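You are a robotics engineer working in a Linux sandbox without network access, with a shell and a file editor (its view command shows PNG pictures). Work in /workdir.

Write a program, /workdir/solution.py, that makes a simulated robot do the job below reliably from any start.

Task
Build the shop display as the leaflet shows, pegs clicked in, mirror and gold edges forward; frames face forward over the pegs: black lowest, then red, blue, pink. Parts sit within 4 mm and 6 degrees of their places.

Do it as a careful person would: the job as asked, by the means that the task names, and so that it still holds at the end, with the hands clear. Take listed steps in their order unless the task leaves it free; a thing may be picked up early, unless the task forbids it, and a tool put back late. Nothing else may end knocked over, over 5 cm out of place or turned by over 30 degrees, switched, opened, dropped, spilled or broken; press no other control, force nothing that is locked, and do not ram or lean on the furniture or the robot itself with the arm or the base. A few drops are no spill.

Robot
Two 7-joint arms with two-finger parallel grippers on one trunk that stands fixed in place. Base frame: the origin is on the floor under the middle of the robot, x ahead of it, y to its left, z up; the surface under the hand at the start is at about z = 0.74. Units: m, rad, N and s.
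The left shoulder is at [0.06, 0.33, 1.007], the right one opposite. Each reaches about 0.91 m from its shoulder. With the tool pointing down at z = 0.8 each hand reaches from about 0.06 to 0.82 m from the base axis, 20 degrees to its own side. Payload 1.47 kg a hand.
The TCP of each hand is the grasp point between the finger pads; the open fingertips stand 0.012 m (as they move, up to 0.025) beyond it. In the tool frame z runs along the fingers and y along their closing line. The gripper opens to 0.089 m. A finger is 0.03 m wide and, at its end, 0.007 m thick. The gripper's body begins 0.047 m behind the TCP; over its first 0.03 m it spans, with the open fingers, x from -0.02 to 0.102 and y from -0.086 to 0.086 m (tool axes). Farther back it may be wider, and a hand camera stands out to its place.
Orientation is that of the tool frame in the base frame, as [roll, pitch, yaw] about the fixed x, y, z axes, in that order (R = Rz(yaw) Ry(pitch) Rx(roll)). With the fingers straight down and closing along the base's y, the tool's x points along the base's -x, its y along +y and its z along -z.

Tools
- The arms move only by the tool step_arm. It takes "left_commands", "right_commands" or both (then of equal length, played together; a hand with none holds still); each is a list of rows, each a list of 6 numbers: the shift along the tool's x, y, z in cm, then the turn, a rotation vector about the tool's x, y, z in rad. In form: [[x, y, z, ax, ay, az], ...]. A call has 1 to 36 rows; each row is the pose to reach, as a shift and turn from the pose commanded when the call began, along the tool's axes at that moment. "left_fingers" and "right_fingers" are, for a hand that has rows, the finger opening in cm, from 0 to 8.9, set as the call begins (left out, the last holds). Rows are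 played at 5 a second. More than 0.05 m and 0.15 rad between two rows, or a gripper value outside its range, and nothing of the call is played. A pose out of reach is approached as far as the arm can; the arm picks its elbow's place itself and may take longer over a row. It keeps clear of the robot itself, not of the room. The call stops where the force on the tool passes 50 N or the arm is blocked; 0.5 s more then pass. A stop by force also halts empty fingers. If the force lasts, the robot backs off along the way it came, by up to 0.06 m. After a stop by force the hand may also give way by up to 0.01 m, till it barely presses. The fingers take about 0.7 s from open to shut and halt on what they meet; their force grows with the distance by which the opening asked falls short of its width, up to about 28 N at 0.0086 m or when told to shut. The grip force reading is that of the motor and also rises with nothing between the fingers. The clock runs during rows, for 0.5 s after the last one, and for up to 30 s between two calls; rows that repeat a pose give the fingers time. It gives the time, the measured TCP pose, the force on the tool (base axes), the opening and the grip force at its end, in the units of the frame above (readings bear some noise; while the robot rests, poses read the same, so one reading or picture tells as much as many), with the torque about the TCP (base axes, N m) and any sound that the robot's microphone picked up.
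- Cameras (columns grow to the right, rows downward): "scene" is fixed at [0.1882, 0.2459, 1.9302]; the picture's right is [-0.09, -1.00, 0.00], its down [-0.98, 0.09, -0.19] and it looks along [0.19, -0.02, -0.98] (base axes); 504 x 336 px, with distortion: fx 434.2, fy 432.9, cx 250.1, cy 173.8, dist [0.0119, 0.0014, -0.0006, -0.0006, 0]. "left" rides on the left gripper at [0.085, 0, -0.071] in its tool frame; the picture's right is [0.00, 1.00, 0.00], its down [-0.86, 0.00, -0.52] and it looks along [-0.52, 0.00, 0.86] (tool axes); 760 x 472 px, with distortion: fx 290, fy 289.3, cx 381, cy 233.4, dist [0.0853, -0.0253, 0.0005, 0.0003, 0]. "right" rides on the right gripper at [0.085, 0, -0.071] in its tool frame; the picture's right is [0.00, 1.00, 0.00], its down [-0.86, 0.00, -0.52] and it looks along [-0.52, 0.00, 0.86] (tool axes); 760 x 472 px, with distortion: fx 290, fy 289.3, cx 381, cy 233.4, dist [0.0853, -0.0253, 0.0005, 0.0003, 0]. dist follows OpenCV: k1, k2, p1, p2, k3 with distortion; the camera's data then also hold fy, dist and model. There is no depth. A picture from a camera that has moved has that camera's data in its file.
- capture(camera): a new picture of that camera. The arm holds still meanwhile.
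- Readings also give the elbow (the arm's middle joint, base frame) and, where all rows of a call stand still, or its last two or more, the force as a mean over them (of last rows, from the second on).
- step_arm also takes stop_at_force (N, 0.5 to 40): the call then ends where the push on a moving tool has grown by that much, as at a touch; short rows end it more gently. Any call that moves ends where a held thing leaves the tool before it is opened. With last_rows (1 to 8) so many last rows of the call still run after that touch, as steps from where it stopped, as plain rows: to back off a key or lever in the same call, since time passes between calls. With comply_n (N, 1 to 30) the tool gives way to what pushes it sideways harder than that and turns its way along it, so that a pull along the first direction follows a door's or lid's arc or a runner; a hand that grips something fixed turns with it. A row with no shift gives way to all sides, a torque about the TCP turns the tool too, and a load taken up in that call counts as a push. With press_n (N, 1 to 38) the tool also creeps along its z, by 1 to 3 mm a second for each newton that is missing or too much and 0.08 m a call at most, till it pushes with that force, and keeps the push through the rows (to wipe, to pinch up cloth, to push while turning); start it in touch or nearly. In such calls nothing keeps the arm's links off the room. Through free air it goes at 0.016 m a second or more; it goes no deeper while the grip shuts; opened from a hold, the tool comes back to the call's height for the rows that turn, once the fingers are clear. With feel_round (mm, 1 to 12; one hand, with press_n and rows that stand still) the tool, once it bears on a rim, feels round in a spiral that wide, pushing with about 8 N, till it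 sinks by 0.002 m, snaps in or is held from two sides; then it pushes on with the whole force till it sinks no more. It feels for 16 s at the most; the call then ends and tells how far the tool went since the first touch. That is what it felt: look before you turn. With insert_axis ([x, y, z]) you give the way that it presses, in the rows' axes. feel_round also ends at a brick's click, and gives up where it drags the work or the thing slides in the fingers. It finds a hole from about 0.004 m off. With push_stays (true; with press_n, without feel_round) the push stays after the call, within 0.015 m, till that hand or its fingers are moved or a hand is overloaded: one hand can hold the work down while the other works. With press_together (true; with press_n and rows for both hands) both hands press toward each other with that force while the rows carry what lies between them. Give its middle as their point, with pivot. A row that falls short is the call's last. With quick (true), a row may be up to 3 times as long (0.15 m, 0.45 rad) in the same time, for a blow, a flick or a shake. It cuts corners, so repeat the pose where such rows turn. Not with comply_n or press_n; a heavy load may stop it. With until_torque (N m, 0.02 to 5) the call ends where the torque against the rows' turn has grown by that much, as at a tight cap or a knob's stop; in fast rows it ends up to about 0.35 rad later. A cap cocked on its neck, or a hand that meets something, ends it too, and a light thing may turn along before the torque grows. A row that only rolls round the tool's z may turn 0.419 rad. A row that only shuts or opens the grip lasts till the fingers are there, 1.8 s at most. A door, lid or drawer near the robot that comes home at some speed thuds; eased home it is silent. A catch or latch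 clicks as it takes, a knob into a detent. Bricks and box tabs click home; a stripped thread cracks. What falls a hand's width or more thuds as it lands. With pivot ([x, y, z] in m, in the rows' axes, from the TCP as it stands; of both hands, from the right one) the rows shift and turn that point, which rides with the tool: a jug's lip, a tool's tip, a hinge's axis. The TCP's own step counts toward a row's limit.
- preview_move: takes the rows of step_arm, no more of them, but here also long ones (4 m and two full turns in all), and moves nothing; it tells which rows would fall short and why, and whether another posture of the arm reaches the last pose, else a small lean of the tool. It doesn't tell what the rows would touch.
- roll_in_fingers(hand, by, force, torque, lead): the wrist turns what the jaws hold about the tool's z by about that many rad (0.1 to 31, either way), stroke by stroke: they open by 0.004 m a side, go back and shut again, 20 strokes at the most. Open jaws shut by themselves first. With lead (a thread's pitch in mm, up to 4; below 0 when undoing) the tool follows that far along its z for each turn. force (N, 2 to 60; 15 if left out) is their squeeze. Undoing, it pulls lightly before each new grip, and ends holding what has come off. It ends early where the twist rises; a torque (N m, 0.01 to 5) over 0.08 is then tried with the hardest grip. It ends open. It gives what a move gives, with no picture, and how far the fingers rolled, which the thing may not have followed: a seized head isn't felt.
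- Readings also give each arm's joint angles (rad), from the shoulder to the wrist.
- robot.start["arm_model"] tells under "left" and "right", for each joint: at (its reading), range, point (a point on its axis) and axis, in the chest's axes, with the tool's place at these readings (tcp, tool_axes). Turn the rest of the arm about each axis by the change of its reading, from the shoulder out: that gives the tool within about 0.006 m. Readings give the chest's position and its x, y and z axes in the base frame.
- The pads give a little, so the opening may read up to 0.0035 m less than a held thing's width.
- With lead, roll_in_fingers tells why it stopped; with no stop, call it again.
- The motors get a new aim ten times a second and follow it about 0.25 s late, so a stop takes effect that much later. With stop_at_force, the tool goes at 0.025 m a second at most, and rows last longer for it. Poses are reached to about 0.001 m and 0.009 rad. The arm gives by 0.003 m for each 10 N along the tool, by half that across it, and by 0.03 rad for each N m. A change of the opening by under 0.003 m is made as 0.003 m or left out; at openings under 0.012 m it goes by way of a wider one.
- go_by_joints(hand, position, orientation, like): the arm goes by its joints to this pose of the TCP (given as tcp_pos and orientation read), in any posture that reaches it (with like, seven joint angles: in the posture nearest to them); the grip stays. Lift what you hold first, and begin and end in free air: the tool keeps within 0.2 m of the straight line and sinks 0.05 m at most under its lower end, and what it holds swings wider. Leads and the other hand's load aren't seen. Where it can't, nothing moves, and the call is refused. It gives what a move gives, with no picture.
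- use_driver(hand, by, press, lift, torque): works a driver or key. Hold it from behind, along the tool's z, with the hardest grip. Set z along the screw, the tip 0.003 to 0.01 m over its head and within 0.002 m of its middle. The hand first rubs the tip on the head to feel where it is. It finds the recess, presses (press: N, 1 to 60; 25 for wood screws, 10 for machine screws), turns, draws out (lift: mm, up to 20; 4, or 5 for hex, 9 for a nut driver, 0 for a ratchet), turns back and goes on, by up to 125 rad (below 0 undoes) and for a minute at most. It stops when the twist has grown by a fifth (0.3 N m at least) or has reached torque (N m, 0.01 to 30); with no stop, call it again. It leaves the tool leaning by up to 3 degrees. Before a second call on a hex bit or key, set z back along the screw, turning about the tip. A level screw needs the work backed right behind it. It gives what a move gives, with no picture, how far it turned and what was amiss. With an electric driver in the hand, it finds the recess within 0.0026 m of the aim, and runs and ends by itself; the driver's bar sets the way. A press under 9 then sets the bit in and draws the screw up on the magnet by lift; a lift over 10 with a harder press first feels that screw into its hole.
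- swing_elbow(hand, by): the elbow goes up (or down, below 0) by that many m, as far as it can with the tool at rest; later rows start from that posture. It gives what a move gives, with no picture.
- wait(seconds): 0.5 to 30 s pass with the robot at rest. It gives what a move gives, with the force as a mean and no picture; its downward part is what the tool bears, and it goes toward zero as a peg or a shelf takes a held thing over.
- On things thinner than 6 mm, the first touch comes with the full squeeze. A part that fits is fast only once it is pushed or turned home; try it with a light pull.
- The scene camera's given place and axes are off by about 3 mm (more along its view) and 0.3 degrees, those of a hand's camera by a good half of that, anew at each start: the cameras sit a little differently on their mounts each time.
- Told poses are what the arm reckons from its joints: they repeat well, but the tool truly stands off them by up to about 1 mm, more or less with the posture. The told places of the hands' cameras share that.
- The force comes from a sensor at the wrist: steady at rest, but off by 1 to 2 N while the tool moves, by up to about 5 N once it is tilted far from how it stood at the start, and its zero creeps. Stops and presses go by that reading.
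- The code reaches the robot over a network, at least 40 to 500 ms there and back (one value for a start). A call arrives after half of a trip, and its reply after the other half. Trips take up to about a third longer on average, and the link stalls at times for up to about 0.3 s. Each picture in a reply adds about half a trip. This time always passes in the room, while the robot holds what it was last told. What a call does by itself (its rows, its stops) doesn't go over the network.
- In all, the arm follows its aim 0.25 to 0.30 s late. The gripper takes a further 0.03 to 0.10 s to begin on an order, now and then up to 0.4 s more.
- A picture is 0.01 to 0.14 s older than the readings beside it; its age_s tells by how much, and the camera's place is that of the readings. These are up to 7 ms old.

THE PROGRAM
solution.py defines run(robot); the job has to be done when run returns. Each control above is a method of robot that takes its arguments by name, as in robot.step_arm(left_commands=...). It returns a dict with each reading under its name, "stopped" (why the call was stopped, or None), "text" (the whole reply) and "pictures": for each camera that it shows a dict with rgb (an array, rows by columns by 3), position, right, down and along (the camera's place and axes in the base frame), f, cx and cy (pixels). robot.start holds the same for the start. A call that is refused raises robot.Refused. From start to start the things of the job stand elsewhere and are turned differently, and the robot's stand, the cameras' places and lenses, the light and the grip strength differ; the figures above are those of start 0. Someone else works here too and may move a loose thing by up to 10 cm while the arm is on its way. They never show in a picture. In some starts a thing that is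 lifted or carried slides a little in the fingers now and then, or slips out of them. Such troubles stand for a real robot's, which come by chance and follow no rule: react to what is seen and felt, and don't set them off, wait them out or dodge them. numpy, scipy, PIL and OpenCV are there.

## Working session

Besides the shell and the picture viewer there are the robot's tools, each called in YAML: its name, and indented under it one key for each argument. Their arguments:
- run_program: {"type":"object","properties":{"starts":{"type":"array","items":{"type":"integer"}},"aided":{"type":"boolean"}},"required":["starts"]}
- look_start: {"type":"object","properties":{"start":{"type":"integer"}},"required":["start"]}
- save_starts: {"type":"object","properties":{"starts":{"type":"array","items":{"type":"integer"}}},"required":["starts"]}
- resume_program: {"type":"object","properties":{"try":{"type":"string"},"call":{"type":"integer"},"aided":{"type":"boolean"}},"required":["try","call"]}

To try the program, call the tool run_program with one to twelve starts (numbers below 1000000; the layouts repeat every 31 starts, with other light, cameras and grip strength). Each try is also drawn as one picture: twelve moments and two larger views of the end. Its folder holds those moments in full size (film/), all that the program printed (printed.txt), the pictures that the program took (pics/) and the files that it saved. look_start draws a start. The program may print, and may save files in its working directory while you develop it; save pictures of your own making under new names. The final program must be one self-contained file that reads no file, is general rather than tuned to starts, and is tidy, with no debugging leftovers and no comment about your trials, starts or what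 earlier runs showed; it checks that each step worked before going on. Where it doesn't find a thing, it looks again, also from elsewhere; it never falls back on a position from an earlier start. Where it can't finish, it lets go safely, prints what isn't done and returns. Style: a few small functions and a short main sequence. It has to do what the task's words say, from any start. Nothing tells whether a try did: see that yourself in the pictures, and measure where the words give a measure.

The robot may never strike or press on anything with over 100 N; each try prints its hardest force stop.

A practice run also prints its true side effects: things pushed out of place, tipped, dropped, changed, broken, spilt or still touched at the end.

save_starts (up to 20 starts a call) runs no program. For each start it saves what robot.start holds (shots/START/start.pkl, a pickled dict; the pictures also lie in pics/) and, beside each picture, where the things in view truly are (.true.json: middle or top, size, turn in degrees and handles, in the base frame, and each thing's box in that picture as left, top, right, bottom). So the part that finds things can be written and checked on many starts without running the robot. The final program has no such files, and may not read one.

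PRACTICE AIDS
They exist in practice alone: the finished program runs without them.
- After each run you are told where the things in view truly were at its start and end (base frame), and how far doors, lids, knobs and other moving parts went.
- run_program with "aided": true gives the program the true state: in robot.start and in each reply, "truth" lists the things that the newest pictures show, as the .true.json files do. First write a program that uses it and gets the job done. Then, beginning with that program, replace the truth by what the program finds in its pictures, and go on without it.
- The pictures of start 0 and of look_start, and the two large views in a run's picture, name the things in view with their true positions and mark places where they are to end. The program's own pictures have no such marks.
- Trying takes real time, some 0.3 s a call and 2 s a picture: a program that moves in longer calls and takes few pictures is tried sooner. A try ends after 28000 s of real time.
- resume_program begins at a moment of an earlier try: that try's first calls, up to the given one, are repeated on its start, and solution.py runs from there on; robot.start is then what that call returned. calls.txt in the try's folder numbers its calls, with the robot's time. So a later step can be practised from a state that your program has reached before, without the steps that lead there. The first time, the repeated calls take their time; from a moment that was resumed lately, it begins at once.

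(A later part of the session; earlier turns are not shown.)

```bash
cd /workdir && cat src/c_arms.py src/d_parts.py
```

```text
# ---------------------------------------------------------------- the arms

CURVE = np.array([[math.comb(5, k) * t ** k * (1 - t) ** (5 - k) for k in range(6)] for t in np.linspace(0, 1, 49)])


class Trouble(Exception):
    """A step has not worked."""


class NoWay(Trouble):
    """A hand can't get to a pose."""


class Chain:
    """The joints of one arm: where they put the tool, and which angles reach a pose."""
    EASY = np.array([1.1, -0.3, -0.7, 2.0, 0, 1.3, 0])
    PULL = np.array([0, 0.15, 0.08, 0, 0.05, 0, 0])

    def __init__(self, model, chest):
        self.zero = np.array(model['at'])
        self.points, self.axes = place(chest, np.array(model['point'])), unit(model['axis'] @ chest[:3, :3].T)
        self.tool = chest @ pose(model['tcp'], turn_of(np.transpose(model['tool_axes'])))
        self.low, self.high = np.transpose(model['range']) + [[0.15], [-0.15]]
        self.low[3] = 0.5
        self.twists = np.zeros((7, 1, 4, 4))
        self.twists[:, 0, :3] = np.dstack([np.cross(np.eye(3), self.axes[:, None]), np.cross(self.points, self.axes)])

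    def forward(self, joints):
        """The tool's pose, and a point and the axis of each joint."""
        angles = (joints - self.zero).T[..., None, None]
        turns = np.eye(4) + np.sin(angles) * self.twists + (1 - np.cos(angles)) * (self.twists @ self.twists)
        frames = np.stack(list(itertools.accumulate(turns, np.matmul)), 1)
        points, axes = (np.einsum('njab,jb->nja', frames[..., :3, :3], v) for v in (self.points, self.axes))
        return frames[:, -1] @ self.tool, points + frames[..., :3, 3], axes

    def solve(self, tools, near=None):
        """Angles with the elbow up, and whether they reach each pose with room left in all joints."""
        joints = np.broadcast_to(self.EASY if near is None else near, (len(tools), 7)).copy()
        for stage in range(24):
            now, points, axes = self.forward(joints)
            errors = np.c_[(tools - now)[:, :3, 3], 0.3 * (tools - now)[:, :3, 2]]
            slopes = np.dstack([np.cross(axes, now[:, None, :3, 3] - points), 0.3 * np.cross(axes, now[:, None, :3, 2])])
            drift = self.PULL * (self.EASY - joints) * (near is None and stage < 16)
            left = errors[..., None] - slopes.swapaxes(1, 2) @ drift[..., None]
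            steps = (slopes @ np.linalg.solve(slopes.swapaxes(1, 2) @ slopes + 4e-4 * np.eye(6), left))[..., 0] + drift
            steps /= np.maximum(1, np.abs(steps).max(1, keepdims=True) / 0.5)
            joints = np.clip(joints + steps, self.low, self.high)
        roll = np.arctan2((np.cross(now[:, :3, 0], tools[:, :3, 0]) * axes[:, 6]).sum(1), (now * tools)[:, :3, 0].sum(1))
        joints[:, 6] = (joints[:, 6] + roll + math.pi) % (2 * math.pi) - math.pi
        return joints, (length(errors) < 1.5 * MM) & (np.abs(joints[:, 6]) < self.high[6])

    def links(self, joints):
        """Cubes along the arm from the shoulder to the gripper."""
        tools, points, _ = self.forward(joints)
        upper, lower = np.linspace(points[:, 1], points[:, 3], 3), np.linspace(points[:, 3], points[:, 4], 5)[1:]
        cubes = joined(box('white', half, half, half) for half in (60, 60, 65, 60, 55, 50, 52, 45, 40))
        centres = np.stack([*upper, *lower, place(tools, -0.25 * Z), place(tools, -0.19 * Z)], 1)
        cubes = np.tile(cubes, (len(joints), 1))
        cubes['pose'][..., :3, 3] = centres
        return cubes


def straight(start, end, step):
    turn = turn_of(inverse(start) @ end)
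    count = math.ceil(max(length((end - start)[:3, 3]) / step, length(turn) / min(0.12, 4 * step), 1))
    shares = np.linspace(0, 1, count + 1)[1:, None]
    return pose(shares * (end - start)[:3, 3]) @ start @ pose(turn=shares * turn)


def offset(a, b, point=np.zeros(3)):
    """How far a point of a body lies apart in two poses, and the angle between them."""
    return length(place(a, point) - place(b, point)), length(turn_of(inverse(a) @ b))


class Arm:
    """One arm with its gripper and camera. Rows count from the commanded pose, which is kept as its aim."""
    GIVE = 0.4 * MM

    def __init__(self, robot, side):
        self.robot, self.side, self.sign = robot, side, 1 if side == 'left' else -1
        start, picture = robot.start, robot.start['pictures'][side]
        self.chain = Chain(start['arm_model'][side], pose_of(*start['chest axes'], start['chest position']))
        self.read(start)
        self.aim, self.gain, self.held, self.grip, self.clicks = self.pose, 1, None, None, 0
        self.mount = inverse(self.pose) @ pose_of(*(picture[key] for key in ('right', 'down', 'along', 'position')))
        self.rest = pointing_down(0.3, 0.62 * self.sign, 1.12)

    def read(self, reply):
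        at, angles, joints, self.width, force = (reply[f'{self.side}_{name}'] for name in (
            'tcp_pos', 'orientation', 'joint angles', 'gripper_width', 'force'))
        self.pose = pose(at, Rotation.from_euler('xyz', angles).as_rotvec())
        self.joints, self.force = np.array(joints), np.array(force)

    def parked(self):
        return offset(self.aim, self.rest)[0] < 0.01

    def hand(self):
        """The gripper and what it holds, in the tool frame."""
        load = [moved(self.held.kind.shape.boxes, self.grip)] if self.held else []
        return joined([gripper(self.width), *load])

    def boxes(self):
        return joined([moved(self.hand(), self.pose), self.chain.links(self.joints[None])[0]])

    def play(self, poses, opening=None, **options):
        """Goes through the poses and gives the last reply. Raises Trouble if the load is lost on the way."""
        if opening is not None:
            options[f'{self.side}_fingers'] = 100 * min(opening, 0.089)
        for first in range(0, len(poses), 36):
            steps = inverse(self.aim) @ poses[first:first + 36]
            options[f'{self.side}_commands'] = np.c_[100 * steps[:, :3, 3], turn_of(steps)].tolist()
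            reply = self.robot.step_arm(**options)
            self.read(reply)
            self.aim = self.pose if reply['stopped'] else self.aim @ steps[-1]
            self.clicks += 'snap' in reply['text']
            if reply['stopped']:
                break
        if self.held:
            self.check_load(reply)
        return reply

    def check_load(self, reply):
        if 'left the tool' in reply['text']:
            self.read(self.robot.wait(seconds=1))
        thing, thing.pose = self.held, self.pose @ self.grip
        if self.width < 1.5 * MM:
            self.held, thing.fallen, thing.lost = None, True, True
            raise Trouble(f'the {thing.kind.name} slipped out of the fingers')

    def shift(self, by, step=0.015):
        self.play(straight(self.aim, pose(by) @ self.aim, step))

    def creep(self, goals, step, force):
        """Goes slowly from goal to goal, and stops where it meets something with that force."""
        self.play(np.concatenate([straight(a, b, step) for a, b in zip([self.aim, *goals], goals)]), stop_at_force=force)

    def set_fingers(self, opening):
        self.play(np.array([self.aim] * 2), opening)

    def feel_down(self, force):
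        """Presses down and feels round for the opening; then eases off until the hand no longer presses."""
        idle, down = self.force[2], (-self.aim[2, :3]).tolist()
        reply = self.play(np.array([self.aim] * 5), press_n=force, feel_round=3, insert_axis=down)
        if not reply['stopped']:
            self.shift(max(0, self.force[2] - idle) * self.GIVE * Z)
            self.aim = self.pose

    def route(self, goal, obstacles):
        """Poses along a curve to the goal that keeps clear of the obstacles, or None.

        Ever higher arches are tried first. Then the best of them is bent at random, with less and less room demanded.
        """
        last, reached = self.chain.solve(goal[None])
        ends, hand = np.r_[self.chain.solve(self.aim[None], self.joints)[0], last], self.hand()
        guides, near = np.array([self.aim, goal])[[0, 0, 1, 1]], ends[[0, 0, 1, 1]]
        heights = guides[:, 2, 3] - guides[:, 2, 3].min()
        arches = [np.outer(np.maximum(0, rise - heights), Z) for rise in (0, 0.03, 0.06, 0.1, 0.15, 0.2, 0.27)]
        least, best = math.inf, None
        for ease in np.linspace(1, 0.3, 150) if reached[0] else ():
            shifts = arches.pop(0) if arches else best + RANDOM.normal(size=(4, 3)) * 0.05 * (RANDOM.random((4, 1)) < 0.6)
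            joints = CURVE @ np.r_[ends[:1], np.c_[self.chain.solve(pose(shifts) @ guides, near)[0][:, :6], near[:, 6]], ends[1:]]
            path = self.chain.forward(joints)[0]
            gaps = clearance(np.hstack([moved(hand, path), self.chain.links(joints)]), obstacles)
            away = np.array([sum(offset(path, end) * np.array([[1], [0.1]])) for end in guides[1:3]])
            lack, eased = (np.minimum(0.02 * k, (gaps[[0, -1], None] - 2 * MM + 0.15 * k * away).min(0)) - gaps for k in (1, ease))
            if eased.max() <= 0:
                return np.r_[self.paced(joints, path, away.min(0)), goal[None]]
            if np.maximum(0, lack).sum() < least:
                least, best = np.maximum(0, lack).sum(), shifts
        return None

    def paced(self, joints, path, away):
        """Poses along a path, as far apart as rows may be, but closer near its ends."""
        rows = (offset(path[:-1], path[1:]) / np.array([[0.044], [0.13]])).max(0)
        rows = np.r_[0, np.cumsum(rows * (1 + 1.5 * np.exp(-away[1:] / 0.03)))]
        marks = np.linspace(0, rows[-1], math.ceil(rows[-1]) + 2)[1:]
        return self.chain.forward(np.transpose([np.interp(marks, rows, angles) for angles in joints.T]))[0]

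    def picture(self):
        return self.robot.capture(camera=self.side)['pictures'][self.side]

    def view(self, picture, tool, in_the_way=()):
        return View(picture, tool @ self.mount, joined([moved(gripper(self.width)[:-1], tool), *in_the_way]), self.gain)

    def calibrate(self, pictures):
        """Takes the camera's brightness from the green top and its true mount from the open fingers."""
        red, green, blue = np.concatenate([picture['rgb'][::4, ::4].reshape(-1, 3) for picture in pictures]).T.astype(float)
        self.gain = (160 / np.percentile(green[(green > 1.35 * red) & (green > 1.05 * blue) & (green > 50)], 75)) ** 0.8
        self.mount = calibrated(self.mount, [View(picture, self.mount, joined([]), self.gain) for picture in pictures], self.width)


def pointing_down(x, y, z, outward=0):
    return pose((x, y, z), -outward * Y) @ pose(turn=math.pi * X)


# ---------------------------------------------------------------- how each part is held and where it goes

GRASP = np.dtype([('tool', float, (4, 4)), ('entry', float, (4, 4)), ('at', float, 3), ('width', float), ('opening', float),
                  ('cost', float), ('taking', BOX, 15), ('leaving', BOX, 15)])
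RELEASE = 7 * MM


def swept_hand(width, opening):
    """The room that the gripper needs to go from one opening to the other."""
    hand = joined([gripper(opening), gripper(width)[:2]])
    hand['half'][6:-2] += 2 * MM
    return hand


def pinches(at, across, down, width, depth, cost=0, tilts=(0, 22, -22, 45, -45, 62, -62), lean=(0, 0, 0), spare=12):
    """Grasps about a point of a part (mm, degrees): the pads close across it and reach so deep beyond it.

    Each tilt turns the tool about its closing line. With a lean, the fingers come round the part askew, and
    the part turns to them as they close.
    """
    at, width, depth, opening = np.multiply(at, MM), width * MM, depth * MM, min(width + spare, 88) * MM
    grasps = []
    for tilt, side in itertools.product(np.radians(tilts), (1, -1)):
        sin, cos, back = abs(math.sin(tilt)) + 1e-9, math.cos(tilt), np.cross(across, down) * (1 if tilt >= 0 else -1)
        along, edge = cos * down - sin * back, cos * back + sin * down
        corner = at + depth * down + back * (min(depth * cos / sin, 0.03 * cos) - min(depth * sin / cos, 0.03 * sin)) / 2
        tool = pose_of(np.cross(side * across, along), side * across, along, corner - 0.015 * edge - tip_of(width) * along)
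        entry = turn_about(at, np.radians(lean)) @ tool
        grasps.append((tool, entry, at, width, opening, cost + tilt ** 2 + length(np.radians(lean)) * 5,
                       moved(swept_hand(width, opening), entry), moved(swept_hand(width, width + RELEASE), tool)))
    return np.array(grasps, GRASP)


def panel_grasps():
    faces = [pinches(at, X, -Z, 5, depth, cost) for at, depth, cost in (
        ((0, 20, 78), 22, 0), ((0, 20, 80), 12, 0.5), ((0, 64, 100), 20, 1), ((0, -30, 48), 14, 1.5), ((0, 100, 126), 14, 2.5))]
    edges = [pinches(at, across, way * X, width, 1.3, cost, (0, 25, -25, 45, -45)) for way in (1, -1)
             for at, across, width, cost in (((0, -36, 33.5), Z, 67, 1), ((0, 100, 140), Y, 22, 4), ((0, -86, 19.5), Z, 39, 5))]
    return faces + edges


def shelf_grasps():
    deep = [pinches((x, 0, 2.5), Y, way * Z, 48, 9, abs(x) / 50, spare=14) for way in (1, -1) for x in (0, 28, -28, 68, -68)]
    flat = [pinches((x, 0, 2.5), Y, way * Z, 48, 1.3, 2 + abs(x) / 50, (0, 25, -25, 45, -45)) for way in (1, -1) for x in (0, 45, -45)]
    leaning = [pinches((0, 0, 2.5), Y, way * Z, 48, 6, 0.5, (0, 22, -22), (lean, 0, 0), 16) for way in (1, -1) for lean in (10, -10)]
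    faces = [pinches((x, -14 * way, 2.5), Z, way * Y, 5, 10, 3, (0, 45, -45)) for way in (1, -1) for x in (0, 55, -55)]
    return deep + flat + leaning + faces


def peg_grasps():
    upright = [pinches((0, 0, 15), across, -Z, 13, depth, cost, (0,)) for across in (X, Y) for depth, cost in ((7.5, 0), (3, 1))]
    by_stem = [pinches((0, 0, -5), X, -Y, 13, 5.2, 0, (0,))]
    lying = [pinches((0, 0, 11), across, -Y, width, 5.2, cost, (0, 25, -25, 45, -45, 60, -60), (0, lean, 0), 16)
             for across, width, cost in ((X, 13, 0), (Z, 21, 1)) for lean in (0, 22, -22)]
    return upright + by_stem + lying


def mirror_grasps():
    faces = [pinches((x, 0, 88), Y, -Z, 4, 14, abs(x) / 60) for x in (0, 40, -40)]
    ends = [pinches((72 * way, 0, 70), Y, -way * X, 4, 12, 2, (0, 22, -22, 40, -40)) for way in (1, -1)]
    return faces + ends + [pinches((0, 0, 116.5), X, way * Y, 60, 0.8, 2, (0,)) for way in (1, -1)]


def sign_grasps(long, thick, high):
    faces = [pinches((x * long, 0, high - below), Y, -Z, thick, depth, abs(x) + cost)
             for x in (0, 0.3, -0.3) for below, depth, cost in ((10, high - 24, 0), (4, 3, 1.5))]
    leaning = [pinches((x * long, 0, high - 12), Y, -Z, thick, 8, abs(x), (0, 30, -30), (lean, 0, 0), 14 + 0.35 * abs(lean))
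               for x in (0, 0.3, -0.3) for lean in (25, -25, 45, -45) if thick > 10]
    edges = [pinches((x * long, 0, high / 2), Z, way * Y, high, thick / 2 - 1.2, 1 + abs(x), (0, 25, -25, 45, -45))
             for x in (0, 0.3, -0.3) for way in (1, -1)]
    return faces + leaning + edges + [pinches((0.3 * way * long, 0, 8), Y, Z, thick, 6, 2, (0, 45, -45)) for way in (1, -1)]


def frame_grasps():
    top = [pinches((x, y, 30), Y, -Z, width, depth, cost, spare=10)
           for x, y, width, depth, cost in ((32, 5.5, 19, 16, 0.3), (0, 7, 24, 8, 1), (-36, 9.5, 28, 14, 1))]
    end = [pinches((x, 4, 24), Y, -Z, width, 10, cost, tilts, spare=11)
           for x, width, cost, tilts in ((54, 15.5, -1, (-35, -50, -65)), (64, 13.5, -0.5, (-62, -68, -75)))]
    leaning = [pinches((x, y, 28), Y, -Z, width, 8, 1, (0, 30, -30), (lean, 0, 0), 12 + 0.35 * abs(lean))
               for x, y, width in ((36, 5, 18), (-36, 9.5, 28)) for lean in (25, -25, 45, -45)]
    fallen = [pinches((x, y, 23.3), Z, way * Y, 45.7, depth, 2, (0, 25, -25))
              for x in (34.4, -34.4) for way, y, depth in ((-1, -3, 0.6), (1, -2.5, 5))]
    return top + end + leaning + fallen


@dataclass(eq=False)
class Kind:
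    """A sort of thing: its shape, how it can lie, how it is held, and how it goes into its seat."""
    name: str
    shape: Shape
    lies: tuple = ((0, 0, 0),)  # The turns (degrees) in which it rests on the bench; it is put aside in the first.
    twins: tuple = ((0, 0, 0),)  # The turns that leave it as it is.
    grasps: list = ()
    depth: float = 0  # How far it sinks into or over what takes it (mm).
    sidestep: float = 0  # How far in front of its seat it comes down (mm).
    push: float = 12  # The force to feel it home with; none for what is only set down.
    wobble: float = 0.008  # How much it may stand askew between the pads.

    def __post_init__(self):
        turns = pose(turn=np.radians(self.lies))
        self.resting = pose(np.outer(TABLE - place(turns, self.shape.corners)[..., 2].min(1), Z)) @ turns
        self.twins = np.array([turn_about(self.shape.centre, turn) for turn in np.radians(self.twins)])
        self.hull = box('grey', *np.c_[self.shape.corners.min(0), self.shape.corners.max(0)] / MM)
        grasps = np.concatenate([np.zeros(0, GRASP), *self.grasps])
        self.grasps = grasps[clearance(grasps['taking'][:, :-2], self.shape.boxes) > 2 * MM] if len(grasps) else grasps


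FLAT, TWO_SIDED = ((90, 0, 0), (-90, 0, 0)), ((0, 0, 0), (0, 0, 180))
KINDS = {kind.name: kind for kind in (
    Kind('plinth', PLINTH),
    Kind('side panel', PANEL, ((0, 90, 0), (0, -90, 0)), grasps=panel_grasps(), depth=12),
    Kind('shelf', SHELF, grasps=shelf_grasps(), depth=5, sidestep=4),
    Kind('peg', PEG, FLAT[:1], [(0, 0, turn) for turn in range(0, 360, 30)], peg_grasps(), depth=5),
    Kind('mirror', MIRROR, FLAT, grasps=mirror_grasps(), depth=24),
    Kind('header', HEADER, ((0, 0, 0), *FLAT), TWO_SIDED, sign_grasps(150, 12, 40), depth=12),
    Kind('name plate', PLATE, FLAT, TWO_SIDED, sign_grasps(100, 4, 34), depth=10),
    *(Kind(f'{paint} frame', shape, ((0, 0, 0), (90, 0, 0), (-75, 0, 0)), grasps=frame_grasps(), depth=16, push=0, wobble=0.08)
      for paint, shape in FRAMES.items()))}


@dataclass(eq=False)
class Thing:
    kind: Kind
    pose: np.ndarray
    lost: bool = False
    fallen: bool = False
    sought: bool = False

    def __post_init__(self):
        self.origin, self.shunned = self.pose, np.zeros((2, len(self.kind.grasps)))

    def boxes(self):
        return moved(self.kind.shape.boxes, self.pose)

    def centre(self):
        return place(self.pose, self.kind.shape.centre)


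@dataclass(eq=False)
class Seat:
    """A place in the display, in the plinth's frame, with the seats that bear it and the thing that is in it."""
    kind: Kind
    at: np.ndarray
    on: list
    thing: Thing = None
    clicked: bool = True

    def __post_init__(self):
        self.shunned = np.zeros((2, len(self.kind.grasps)))


def leaflet_seats():
    """The plinth's seat and then all others in the order of the leaflet."""
    def seat(name, at, *on):
        return Seat(KINDS[name], pose(np.multiply(at, MM)), list(on))

    plinth = seat('plinth', (0, 0, 0))
    panels = [seat('side panel', (x, 9, 8), plinth) for x in (78, -78)]
    shelves = [seat('shelf', (0, 50 * k - 77, 42 + 28 * k), *panels) for k in range(4)]
    pegs = [seat('peg', (0, 50 * k - 88, 42 + 28 * k), shelves[k]) for k in range(4)]
    mirror = seat('mirror', (0, 109, 134), *panels)
    signs = [seat('header', (0, 109, 234), mirror), seat('name plate', (0, -116, 10), plinth)]
    frames = [seat(f'{paint} frame', (0, 50 * k - 86.3, 47 + 28 * k), shelves[k], pegs[k]) for k, paint in enumerate(FRAMES)]
    return [plinth, *panels, *shelves, *pegs, mirror, *signs, *frames]
```

```bash
cd /workdir && cat src/e_bench.py src/f_plans.py
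```

```text
# ---------------------------------------------------------------- keeping track of the bench

TOP = box('table', (-300, 1500), 1500, (0, TABLE / MM))
SEEN = 0.3  # The share of its edges from which a thing counts as seen.
STOCK = (  # Things that are looked for together, each with its place in the group (mm).
    [(KINDS['plinth'], (0, 0, 0))],
    [(Kind('mirror rack', MIRROR_RACK), (0, 0, 0)), (KINDS['mirror'], (0, 0, 4)), (KINDS['name plate'], (0, -72, 6))],
    [(Kind('panel rack', PANEL_RACK), (0, 0, 0)), *((KINDS['side panel'], (x, 0, 4)) for x in (-24, 24))],
    [(Kind('rails', RAILS), (0, 0, 0)), *((KINDS['shelf'], (0, 78 * k - 117, 12)) for k in range(4))],
    [(Kind('leaflet', LEAFLET), (0, 0, 0))],
    [(Kind('carton', CARTON), (0, 0, 0))],
    [(Kind('dish', DISH), (0, 0, 0))])
SINGLES = ['header', *(f'{paint} frame' for paint in FRAMES), *['peg'] * 4]
IN_RACK = {'header': pose((0, 0, TABLE + 6 * MM)), 'peg': pose((0, 0, TABLE + 12 * MM))}


@functools.cache
def shape_of(*seats):
    return Shape(*(moved(seat.kind.shape.boxes, seat.at) for seat in seats))


class Bench:
    """The arms, the things as they were last seen, and the seats of the display."""

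    def __init__(self, robot):
        self.arms = [Arm(robot, side) for side in ('left', 'right')]
        self.seats, self.things, self.outline, self.site = leaflet_seats(), [], None, None

    @property
    def plinth(self):
        return self.seats[0].thing

    def other(self, arm):
        return self.arms[arm is self.arms[0]]

    def built(self):
        return [seat for seat in self.seats if seat.thing]

    def parts(self):
        return [thing for thing in self.things if len(thing.kind.grasps)]

    def loose(self, kind=None):
        """The parts that are not in the display yet, of one kind or of all; those in sight and near come first."""
        seated = [seat.thing for seat in self.seats]
        things = [thing for thing in self.parts() if thing not in seated and kind in (None, thing.kind)]
        return sorted(things, key=lambda thing: (thing.lost, thing.pose[0, 3]))

    def boxes(self, *without):
        return joined(thing.boxes() for thing in self.things if thing not in without and not thing.lost)

    def obstacles(self, arm):
        return joined([TOP, self.boxes(*(each.held for each in self.arms)), self.other(arm).boxes()])

    def sighted(self, thing):
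        """The shape by which a thing is seen, and the boxes of all else. The plinth is seen with what is built on it."""
        if thing is not self.plinth:
            return thing.kind.shape, self.boxes(thing)
        firm = [seat for seat in self.built() if seat.kind.push]
        return shape_of(*firm), self.boxes(*(seat.thing for seat in firm))

    def note(self, thing, where):
        thing.pose, thing.lost, thing.sought = where, False, False
        if thing is self.plinth:
            for seat in self.built():
                seat.thing.pose = where @ seat.at

    def look(self, arm):
        other = self.other(arm)
        return arm.view(arm.picture(), arm.pose, [moved(gripper(other.width), other.pose)])

    def move(self, arm, goal, opening=None):
        """Takes a hand to a pose in free air. Its fingers narrow on the way, but widen only there."""
        change = 0 if opening is None else opening - arm.width
        for _ in range(4):
            poses = arm.route(goal, self.obstacles(arm))
            if poses is None:
                break
            arm.play(poses, opening if change < -MM else None)
            if np.less(offset(arm.pose, goal), (2.5 * MM, 0.02)).all():
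                return arm.set_fingers(opening) if change > MM else None
            arm.aim = arm.pose
        raise NoWay(f'the {arm.side} hand found no way')

    def park(self, arm):
        """Takes an arm out of the way, with its wrist turned no more than need be."""
        if not arm.parked():
            joints = np.c_[arm.chain.solve(arm.rest[None])[0][:, :6], np.clip(arm.joints[6], -2.4, 2.4)]
            self.move(arm, arm.chain.forward(joints)[0][0])

    def travel(self, arm, goal, opening=None):
        if not self.other(arm).held:
            self.park(self.other(arm))
        self.move(arm, goal, opening)


def overview(bench):
    """Views of the whole bench from high above it, by each empty hand; later ones are taken from other places."""
    views, first = [], bench.outline is None
    for arm, inner, outer in zip(bench.arms[::-1], (-0.03, 0.25), (-0.28, 0.55)):
        shots = []
        for x, y, outward in () if arm.held else ((0.42, outer, 0.4), (0.66, outer, 0.65), (0.66, inner, 0.65), (0.42, inner, 0.4)):
            aside = 0 if first else RANDOM.uniform(-0.12, 0.12)
            with contextlib.suppress(NoWay):
                bench.travel(arm, pointing_down(x, y + aside, 1.1, outward), 0.089)
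                shots.append((arm.picture(), arm.pose))
        if first:
            arm.calibrate([picture for picture, _ in shots])
        views += [arm.view(*shot) for shot in shots]
    return views


def levelled(shape, where, rest, level=TABLE):
    """The pose nearest to this one in which a shape rests in this way on a top at this height."""
    up, drop = where[:3, :3] @ rest[2, :3], level - TABLE + (place(rest, shape.centre) - place(where, shape.centre))[2]
    return nudged(where, shape.centre, np.r_[drop * Z, unit(np.cross(up, Z)) * math.acos(min(1, up[2]))])


def settled(bench, thing, where):
    """The pose in which a thing lies exactly on the top below it, if it nearly does."""
    shape, rests, slack = thing.kind.shape, thing.kind.resting, 1 if thing.fallen else 3
    if shape is PEG and abs(where[2, 2]) < 0.9:
        where = where @ pose(turn=math.atan2(where[2, 0], where[2, 1]) * -Z)
    centre = place(where, shape.centre)
    level = centre[2] - cast(centre, -Z[None], joined([TOP, bench.boxes(thing, *bench.parts())]))[0][0]
    flat = levelled(shape, where, rests[np.argmax(rests[:, 2, :3] @ where[2, :3])], max(level, TABLE))
    drop = (place(flat, shape.centre) - centre)[2]
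    return flat if offset(flat, where)[1] < slack * (0.05 + 1.5 * MM / shape.size) and -3.3 * MM < drop / slack < 1.7 * MM else where


def survey(bench, views):
    """Finds all things; those that don't show are marked as lost, to be looked for again."""
    bench.outline = bench_outline(views)

    def search(shape, resting, area):
        play = Play(shape.size / 20, 0.2, MM, 0.004)
        found = find(shape, views, bench.boxes(), resting[None], play, lambda points: within(area, points) > -0.01)
        return replace(found, pose=levelled(shape, found.pose, resting))

    groups = {}
    for enough in (0.6, 0.5, SEEN, -1):
        for group in (group for group in STOCK if group[0][0].name not in groups):
            places = [pose(np.multiply(at, MM)) for _, at in group]
            shape = Shape(*(moved(kind.shape.boxes, at) for (kind, _), at in zip(group, places)))
            found = search(shape, pose(TABLE * Z), bench.outline)
            if found.share * min(1, found.matched / 40) > enough:
                things = [Thing(kind, found.pose @ at, enough < 0) for (kind, _), at in zip(group, places)]
                groups[group[0][0].name], bench.things = things[0], bench.things + things
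    bench.seats[0].thing, rack = groups['plinth'], groups['mirror rack']
    for name in SINGLES:
        thing, area = Thing(KINDS[name], None), cv2.convexHull(corners(rack.boxes())[0, :, :2].astype('f4'))[:, 0]
        found = search(thing.kind.shape, thing.kind.resting[0], bench.outline)
        if name in IN_RACK and (found.share < SEEN or within(area, found.pose[:3, 3]) > 0):
            racked = search(thing.kind.shape, IN_RACK[name], area)
            found = racked if racked.share > 0.7 * found.share else found
        thing.pose, thing.lost = settled(bench, thing, found.pose), found.share < SEEN
        bench.things.append(thing)


def track(bench, thing, views, far=0.006):
    """Measures a thing again near its last place, and tells whether it is there."""
    shape, others = bench.sighted(thing)
    starts = [settled(bench, thing, thing.pose)] if thing is bench.plinth else [thing.pose, turned_round(shape, thing.pose)]
    lift, tilt = (8 * MM, 3 * MM) if thing.fallen else (0.25 * MM, 0.3 * MM)
    roam = Play(far, 4 * MM / shape.size + far, *((3 * MM, 0.1) if thing.fallen else (0, 0)))
    found = refit(shape, views, others, starts, Play(3 * MM, 6 * MM / shape.size, lift, tilt / shape.size), roam)
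    if found.share > SEEN:
        bench.note(thing, found.pose if thing is bench.plinth else settled(bench, thing, found.pose))
    return found.share > SEEN


def track_held(bench, arm, aside=None):
    """Measures how the held thing sits between the pads, where it may have slid, and gives the views.

    The other hand looks at it from aside as well if that is asked for or, unless it is declined, in doubt.
    """
    thing, views = arm.held, [bench.look(arm)]
    shape, wobble, others, expected = thing.kind.shape, thing.kind.wobble, bench.boxes(thing), arm.pose @ arm.grip
    firm, free, roam = (Play(shift, shift / shape.size, wobble * 0.04, wobble, arm.pose[:3, 1]) for shift in (0.3 * MM, 2.5 * MM, 7 * MM))
    stayed, slid = (fit(shape, views, others, expected, play) for play in (firm, free))
    found = slid if slid.share > stayed.share + 0.04 else stayed
    if aside or aside is None and (found.share < 1.5 * SEEN or offset(found.pose, expected, shape.centre)[0] > 3 * MM):
        with contextlib.suppress(Trouble):
            views.append(look_at(bench, place(expected, shape.corners), 0.15 + shape.size / 2, views))
            found = refit(shape, views, others, [expected], free, roam)
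            bench.park(bench.other(arm))
    if found.share > SEEN:
        thing.pose, arm.grip = found.pose, inverse(arm.pose) @ found.pose
    return views


def look_at(bench, points, distance, earlier):
    """A view of these points from a side that shows them and that the earlier views were not taken from."""
    centre, count, choices = points.mean(0), 200, []
    points = RANDOM.permutation(points)[:24]
    sizes, axes = np.linalg.svd(points - centre)[1:]
    faces = unit(1 / (sizes + MM))[:, None] * axes
    leans = RANDOM.normal(size=(count, 3)) * (0.4, 0.4, 0)
    turns = pose(turn=leans) @ pose(turn=np.outer(RANDOM.uniform(0, 2 * math.pi, count), Z)) @ pointing_down(0, 0, 0)
    for arm in (arm for arm in bench.arms if not arm.held):
        other = bench.other(arm)
        obstacles = joined([TOP, bench.boxes(), *[other.boxes()] * bool(other.held)])
        tools = pose(centre - place(turns @ arm.mount, distance * unit(Z - 0.15 * Y))) @ turns
        (joints, reached), eyes = arm.chain.solve(tools), place(tools, arm.mount[:3, 3])
        reached &= clearance(np.hstack([moved(arm.hand(), tools), arm.chain.links(joints)]), obstacles) > 0.025
        for tool, angles, eye in zip(tools[reached], joints[reached], eyes[reached]):
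            way, hidden = unit(eye - centre), np.mean(cast(eye, points - eye, obstacles)[0] < 1 - 0.025 / distance)
            alike = sum(max(0, 0.9 - length(way - unit(view.camera[:3, 3] - centre))) for view in earlier)
            effort = np.abs(angles - arm.joints).max() + 3 * arm.parked()
            choices.append((6 * hidden + 5 * alike + 2 * abs(way[2] - 0.8) - 4 * length(faces @ way) + 0.4 * effort, arm, tool))
    for _, arm, tool in sorted(choices, key=lambda choice: choice[0])[:4]:
        with contextlib.suppress(NoWay):
            bench.travel(arm, tool)
            return bench.look(arm)
    raise Trouble('no place to look from')


def look_round(bench, points, distance, count=2):
    views = []
    for _ in range(count):
        views.append(look_at(bench, points, distance, views))
    return views


def tumbled(kind, highest):
    """Ways in which a dropped thing may lie: flat on the bench or a rack, or askew on other things."""
    count = 600
    askew = RANDOM.random((count, 1)) < 0.5
    poses = pose(turn=RANDOM.normal(size=(count, 3)) * 0.5 * askew) @ RANDOM.choice(np.r_[kind.resting, [np.eye(4)]], count)
    levels = np.where(RANDOM.random(count) < 0.7, TABLE + RANDOM.choice((0, 0, 0.018), count), RANDOM.uniform(TABLE, highest, count))
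    return pose(np.outer(levels - place(poses, kind.shape.corners)[..., 2].min(1), Z)) @ poses


def seek(bench, thing):
    """Looks for a lost thing round its last place, then all over the bench, and makes sure of it from nearby."""
    shape, others = bench.sighted(thing)
    last, before, thing.sought = np.r_[thing.centre()[:2], TABLE + 0.02], thing.pose, True
    for radius, fallen in ((0.16, thing.fallen), (2, thing.fallen), (0.3, True), (2, True)):
        thing.fallen = fallen and thing is not bench.plinth
        views = overview(bench) if radius > 1 else look_round(bench, last + SIGNS * (0.05, 0.05, 0), 0.2 + radius * 0.7)
        near = others[length(others['pose'][:, :2, 3] - last[:2]) < radius]
        resting = tumbled(thing.kind, corners(near)[..., 2].max(initial=TABLE)) if thing.fallen else np.array([before])
        play = Play(shape.size / 20, 0.2, *((0.01, 0.3) if thing.fallen else (MM, 0.004)))
        found = find(shape, views, others, resting, play,
                     lambda points: (length(points[:, :2] - last[:2]) < radius) & (within(bench.outline, points) > -0.02))
        if found.share > 0.6 * SEEN:
            thing.pose = found.pose
            if track(bench, thing, look_round(bench, place(found.pose, shape.corners), 0.15 + shape.size / 2)):
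                return
    thing.pose = before
    raise Trouble(f'the {thing.kind.name} is nowhere to be seen')


# ---------------------------------------------------------------- choosing hands and grasps

HOVER = 0.05
HANDOVER_COST, ASIDE_COST = 7, 5


@dataclass
class Hold:
    arm: Arm
    grasp: np.void


@dataclass
class Plan:
    """How a thing is picked, and either where it is put aside or how it gets to its seat."""
    cost: float = math.inf
    first: Hold = None
    spot: np.ndarray = None
    twin: np.ndarray = None
    second: Hold = None
    meeting: np.ndarray = None


def way_out(tools):
    """The steepest way up along the pads."""
    return unit(Z - tools[..., 2:3, 1] * tools[..., :3, 1] - 0.02 * tools[..., :3, 2])


def strain(joints):
    """A cost for a nearly stretched arm and for a wrist near the end of its turn."""
    return 4 * np.maximum(0, 1 - joints[:, 3]) + 3 * np.maximum(0, np.abs(joints[:, 6]) - 2.6)


def hold_costs(arms, places, grasps, taking, obstacles):
    """By arm, place and grasp: the cost of taking or leaving a part there; infinite where the hand can't."""
    tools = (places[:, None] @ grasps['entry' if taking else 'tool']).reshape(-1, 4, 4)
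    hands = moved(grasps['taking' if taking else 'leaving'], places[:, None]).reshape(len(tools), -1)
    lowest = hands['pose'][..., 2, 3] - (np.abs(hands['pose'][..., 2, :3]) * hands['half']).sum(-1)
    live, gaps, ways = np.flatnonzero(lowest.min(1) > TABLE + 0.5 * MM), np.full(len(tools), 6 * MM), way_out(tools)
    for rise in (0, 0.008, 0.018, 0.032, HOVER):
        if len(live):
            gaps[live] = np.minimum(gaps[live], clearance(moved(hands[live], pose(rise * ways[live])), obstacles, 6 * MM))
            live = live[gaps[live] > 0.5 * MM]
    costs = np.full((len(arms), len(tools)), math.inf)
    for row, arm in zip(costs, arms if len(live) else ()):
        joints, reached = arm.chain.solve(tools[live])
        above, reached_above = arm.chain.solve(pose(HOVER * ways[live]) @ tools[live], joints)
        reached &= reached_above & (clearance(arm.chain.links(joints), joined([TOP, obstacles]), MM) > 0)
        row[live[reached]] = (np.maximum(strain(joints), strain(above)) + 3 * (1 - gaps[live] / (6 * MM)) ** 2)[reached]
    return costs.reshape(len(arms), len(places), -1) + grasps['cost']


def cheapest(costs, count):
    """The indices of the lowest finite costs."""
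    order = np.argsort(costs, axis=None)[:count]
    return list(zip(*np.unravel_index(order[np.isfinite(costs.ravel()[order])], costs.shape)))


class Seating:
    """For each arm and grasp: what it costs to get the held part into its seat, if need be by the other hand."""

    def __init__(self, bench, seat, site, obstacles):
        self.grasps, twins = seat.kind.grasps, seat.kind.twins
        costs = hold_costs(bench.arms, site @ seat.at @ twins, self.grasps, False, obstacles) + seat.shunned[:, None]
        self.twins, self.direct = twins[costs.argmin(1)], costs.min(1)
        self.costs, self.takers = self.direct.copy(), np.full(self.direct.shape, -1)
        square = np.abs(self.grasps['entry'] - self.grasps['tool']).max((1, 2)) < 1e-6
        for hand, taker in cheapest(np.where(square, self.direct, math.inf), 24):
            gaps = clearance(self.grasps['leaving'], self.grasps['taking'][taker], 6 * MM)
            apart = self.grasps['tool'][:, :3, 2] @ self.grasps['tool'][taker, :3, 2] < 0.4
            costs = HANDOVER_COST + self.direct[hand, taker] + self.grasps['cost'] + 3 * (1 - gaps / (6 * MM)) ** 2
            better = apart & (gaps > 1.5 * MM) & (costs < self.costs[1 - hand])
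            self.costs[1 - hand, better], self.takers[1 - hand, better] = costs[better], taker


def meeting_place(bench, thing, first, second):
    """A low pose of the part, over a clear piece of the bench, in which both hands can hold it; or None."""
    count, holds = 400, (first, second)
    backs = [-hold.grasp['tool'][:3, 2] for hold in holds]
    across = unit(backs[0] - backs[1]) * first.arm.sign
    up = unit(np.cross(np.cross(across, backs[0] + backs[1] + 0.01 * first.grasp['tool'][:3, 0]), across))
    upright = inverse(pose_of(np.cross(across, up), across, up, thing.kind.shape.centre))
    places = pose(RANDOM.uniform((0.33, -0.25, 0.79), (0.62, 0.25, 1.08), (count, 3)), RANDOM.normal(size=(count, 3)) * 0.35) @ upright
    obstacles, centres = joined([TOP, bench.boxes(thing)]), place(places, thing.kind.shape.centre)
    below = moved(box('grey', 50, 50, (0, 100)), pose(centres * (1, 1, 0) + TABLE * Z))
    costs = 12 * centres[:, 2] - 30 * clearance(below, obstacles[1:], 0.06) + 30 * np.maximum(0, 0.15 - within(bench.outline, centres))
    costs[clearance(moved(thing.kind.shape.boxes, places), obstacles) < 0.025] = math.inf
    links = []
    for hold in holds:
        tools = places @ hold.grasp['tool']
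        for back in (HOVER, 0):
            joints, reached = hold.arm.chain.solve(tools @ pose(-back * Z))
            bodies = np.hstack([moved(hold.grasp['taking'], pose(-back * tools[:, :3, 2]) @ places), hold.arm.chain.links(joints)])
            costs += np.where(reached & (clearance(bodies, obstacles) > 0.025), strain(joints) / 2, math.inf)
        links.append(bodies[:, -9:])
    return next((places[k] for k, in cheapest(costs, 30) if clearance(links[0][[k]], links[1][k])[0] > 0.02), None)


def plan_seating(bench, thing, picks, seating):
    for hand, grasp in cheapest(picks + seating.costs, 4):
        first, taker = Hold(bench.arms[hand], seating.grasps[grasp]), seating.takers[hand, grasp]
        plan = Plan((picks + seating.costs)[hand, grasp], first, twin=seating.twins[hand, grasp])
        if taker >= 0:
            plan.second, plan.twin = Hold(bench.arms[1 - hand], seating.grasps[taker]), seating.twins[1 - hand, taker]
            plan.meeting = meeting_place(bench, thing, first, plan.second)
        if taker < 0 or plan.meeting is not None:
            return plan
    return Plan()


def free_spots(bench, thing, resting, obstacles, count):
    """Poses like the resting one on clear pieces of the bench, away from its edge."""
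    hull, tries = thing.kind.hull, 25 * count
    at = RANDOM.uniform(np.r_[bench.outline.min(0), 0], (0.78, bench.outline[:, 1].max(), 0), (tries, 3))
    spots = pose(at, np.outer(RANDOM.uniform(0, 2 * math.pi, tries), Z)) @ pose(-resting[:3, 3] * (1, 1, 0)) @ resting
    spots = spots[within(bench.outline, place(spots, corners(hull)[0])).min(1) > 0.035]
    return spots[clearance(moved(hull, spots), obstacles) > 0.025][:count]


def plan_aside(bench, thing, picks, seating, later):
    """Puts a thing where it can be taken to its seat from, with the later obstacles round it."""
    now, grasps = bench.boxes(thing), thing.kind.grasps
    firsts = np.unique([grasp for row in picks for grasp, in cheapest(row, 8)])
    spots = free_spots(bench, thing, thing.kind.resting[0], joined([now, later]), 160)
    if not len(firsts) or not len(spots):
        return Plan()
    puts = hold_costs(bench.arms, spots, grasps[firsts], False, now) + picks[:, None, firsts]
    keep = [k for k, in cheapest(puts.min((0, 2)) + 3 * RANDOM.random(len(spots)), 70)]
    from_above = grasps['entry'][:, :3, 2] @ spots[0, 2, :3] < -0.2
    seconds = np.unique([grasp for row in seating.costs for grasp, in cheapest(np.where(from_above, row, math.inf), 14)])
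    if not keep or not len(seconds):
        return Plan()
    onward = (hold_costs(bench.arms, spots[keep], grasps[seconds], True, later) + seating.costs[:, None, seconds]).min((0, 2))
    edge = 20 * np.maximum(0, 0.12 - within(bench.outline, spots[keep, :3, 3]))
    costs = ASIDE_COST + puts[:, keep] + (onward + edge + length((spots[keep] - thing.pose)[:, :2, 3]))[:, None]
    for hand, spot, grasp in cheapest(costs, 1):
        return Plan(costs[hand, spot, grasp], Hold(bench.arms[hand], grasps[firsts[grasp]]), spots[keep[spot]])
    return Plan()


def pick_costs(bench, thing, obstacles):
    return hold_costs(bench.arms, thing.pose[None], thing.kind.grasps, True, obstacles)[:, 0] + thing.shunned


def best_plan(bench, thing, seating):
    obstacles = bench.boxes(thing)
    picks = pick_costs(bench, thing, obstacles)
    plan = plan_seating(bench, thing, picks, seating)
    if plan.cost > picks.min() + ASIDE_COST + seating.costs.min() + 2:
        plan = min(plan, plan_aside(bench, thing, picks, seating, obstacles), key=lambda each: each.cost)
    return plan


def display_before(bench, seat, site):
    """The boxes of all that will stand in the display when this seat's turn comes."""
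    return joined(moved(each.kind.shape.boxes, site @ each.at) for each in bench.seats[:bench.seats.index(seat)])


def reach_costs(bench, sites):
    """For each pose of the plinth: how much harder than need be the seats above the side panels are to reach."""
    costs, fixtures = np.zeros(len(sites)), bench.boxes(bench.plinth, *bench.parts())
    for seat in bench.seats[:2:-1]:
        grasps, live = seat.kind.grasps, np.isfinite(costs)
        grasps = grasps[clearance(moved(grasps['leaving'], seat.at), display_before(bench, seat, np.eye(4)), MM) > 0.5 * MM]
        grasps = grasps[np.argsort(grasps['cost'])[:60]]
        if live.any():
            costs[live] += hold_costs(bench.arms, sites[live] @ seat.at, grasps, False, fixtures).min((0, 2)) - grasps['cost'][0]
    return costs


def swept_plinth(bench, site):
    """The room that the plinth needs on its way to a site."""
    return moved(bench.plinth.kind.hull, straight(bench.plinth.pose, site, 0.025)).ravel()


def choose_site(bench):
    """Where to build: None for where the plinth stands, or a nearer place if some seats are hard to reach from there."""
    here, count = settled(bench, bench.plinth, bench.plinth.pose), 2000
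    stay = reach_costs(bench, here[None])[0]
    if stay < 5:
        return None
    steps = RANDOM.uniform((-0.22, -0.08, 0, 0, 0, -0.35), (0, 0.08, 0, 0, 0, 0.35), (count, 6)) * RANDOM.random((count, 1)) ** 0.5
    if bench.site is not None:
        steps[0] = np.r_[(bench.site - here)[:3, 3], turn_of(bench.site @ inverse(here))]
    ways = nudged(here, np.zeros(3), steps[:, None] * np.linspace(0.2, 1, 5)[:, None])
    sweeps, hull = moved(bench.plinth.kind.hull, ways)[..., 0], corners(bench.plinth.kind.hull)[0]
    free = clearance(sweeps, bench.boxes(bench.plinth, *bench.parts())) > 6 * MM
    free &= within(bench.outline, place(ways[:, -1], hull)).min(1) > 0.02
    order = np.argsort((steps[:, 0] + 0.08 * RANDOM.random(count)) - (np.arange(count) == 0))
    picked = order[free[order]][:400:5]
    if not len(picked):
        return None
    crowd = sum(clearance(sweeps[picked], thing.boxes()) < 0.012 for thing in bench.loose() if not thing.lost)
    costs = reach_costs(bench, ways[picked, -1]) + 20 * length(steps[picked, :3]) + 12 * np.abs(steps[picked, 5]) + 2 * crowd
    return ways[picked[costs.argmin()], -1] if costs.min() + 3 < stay else None
```

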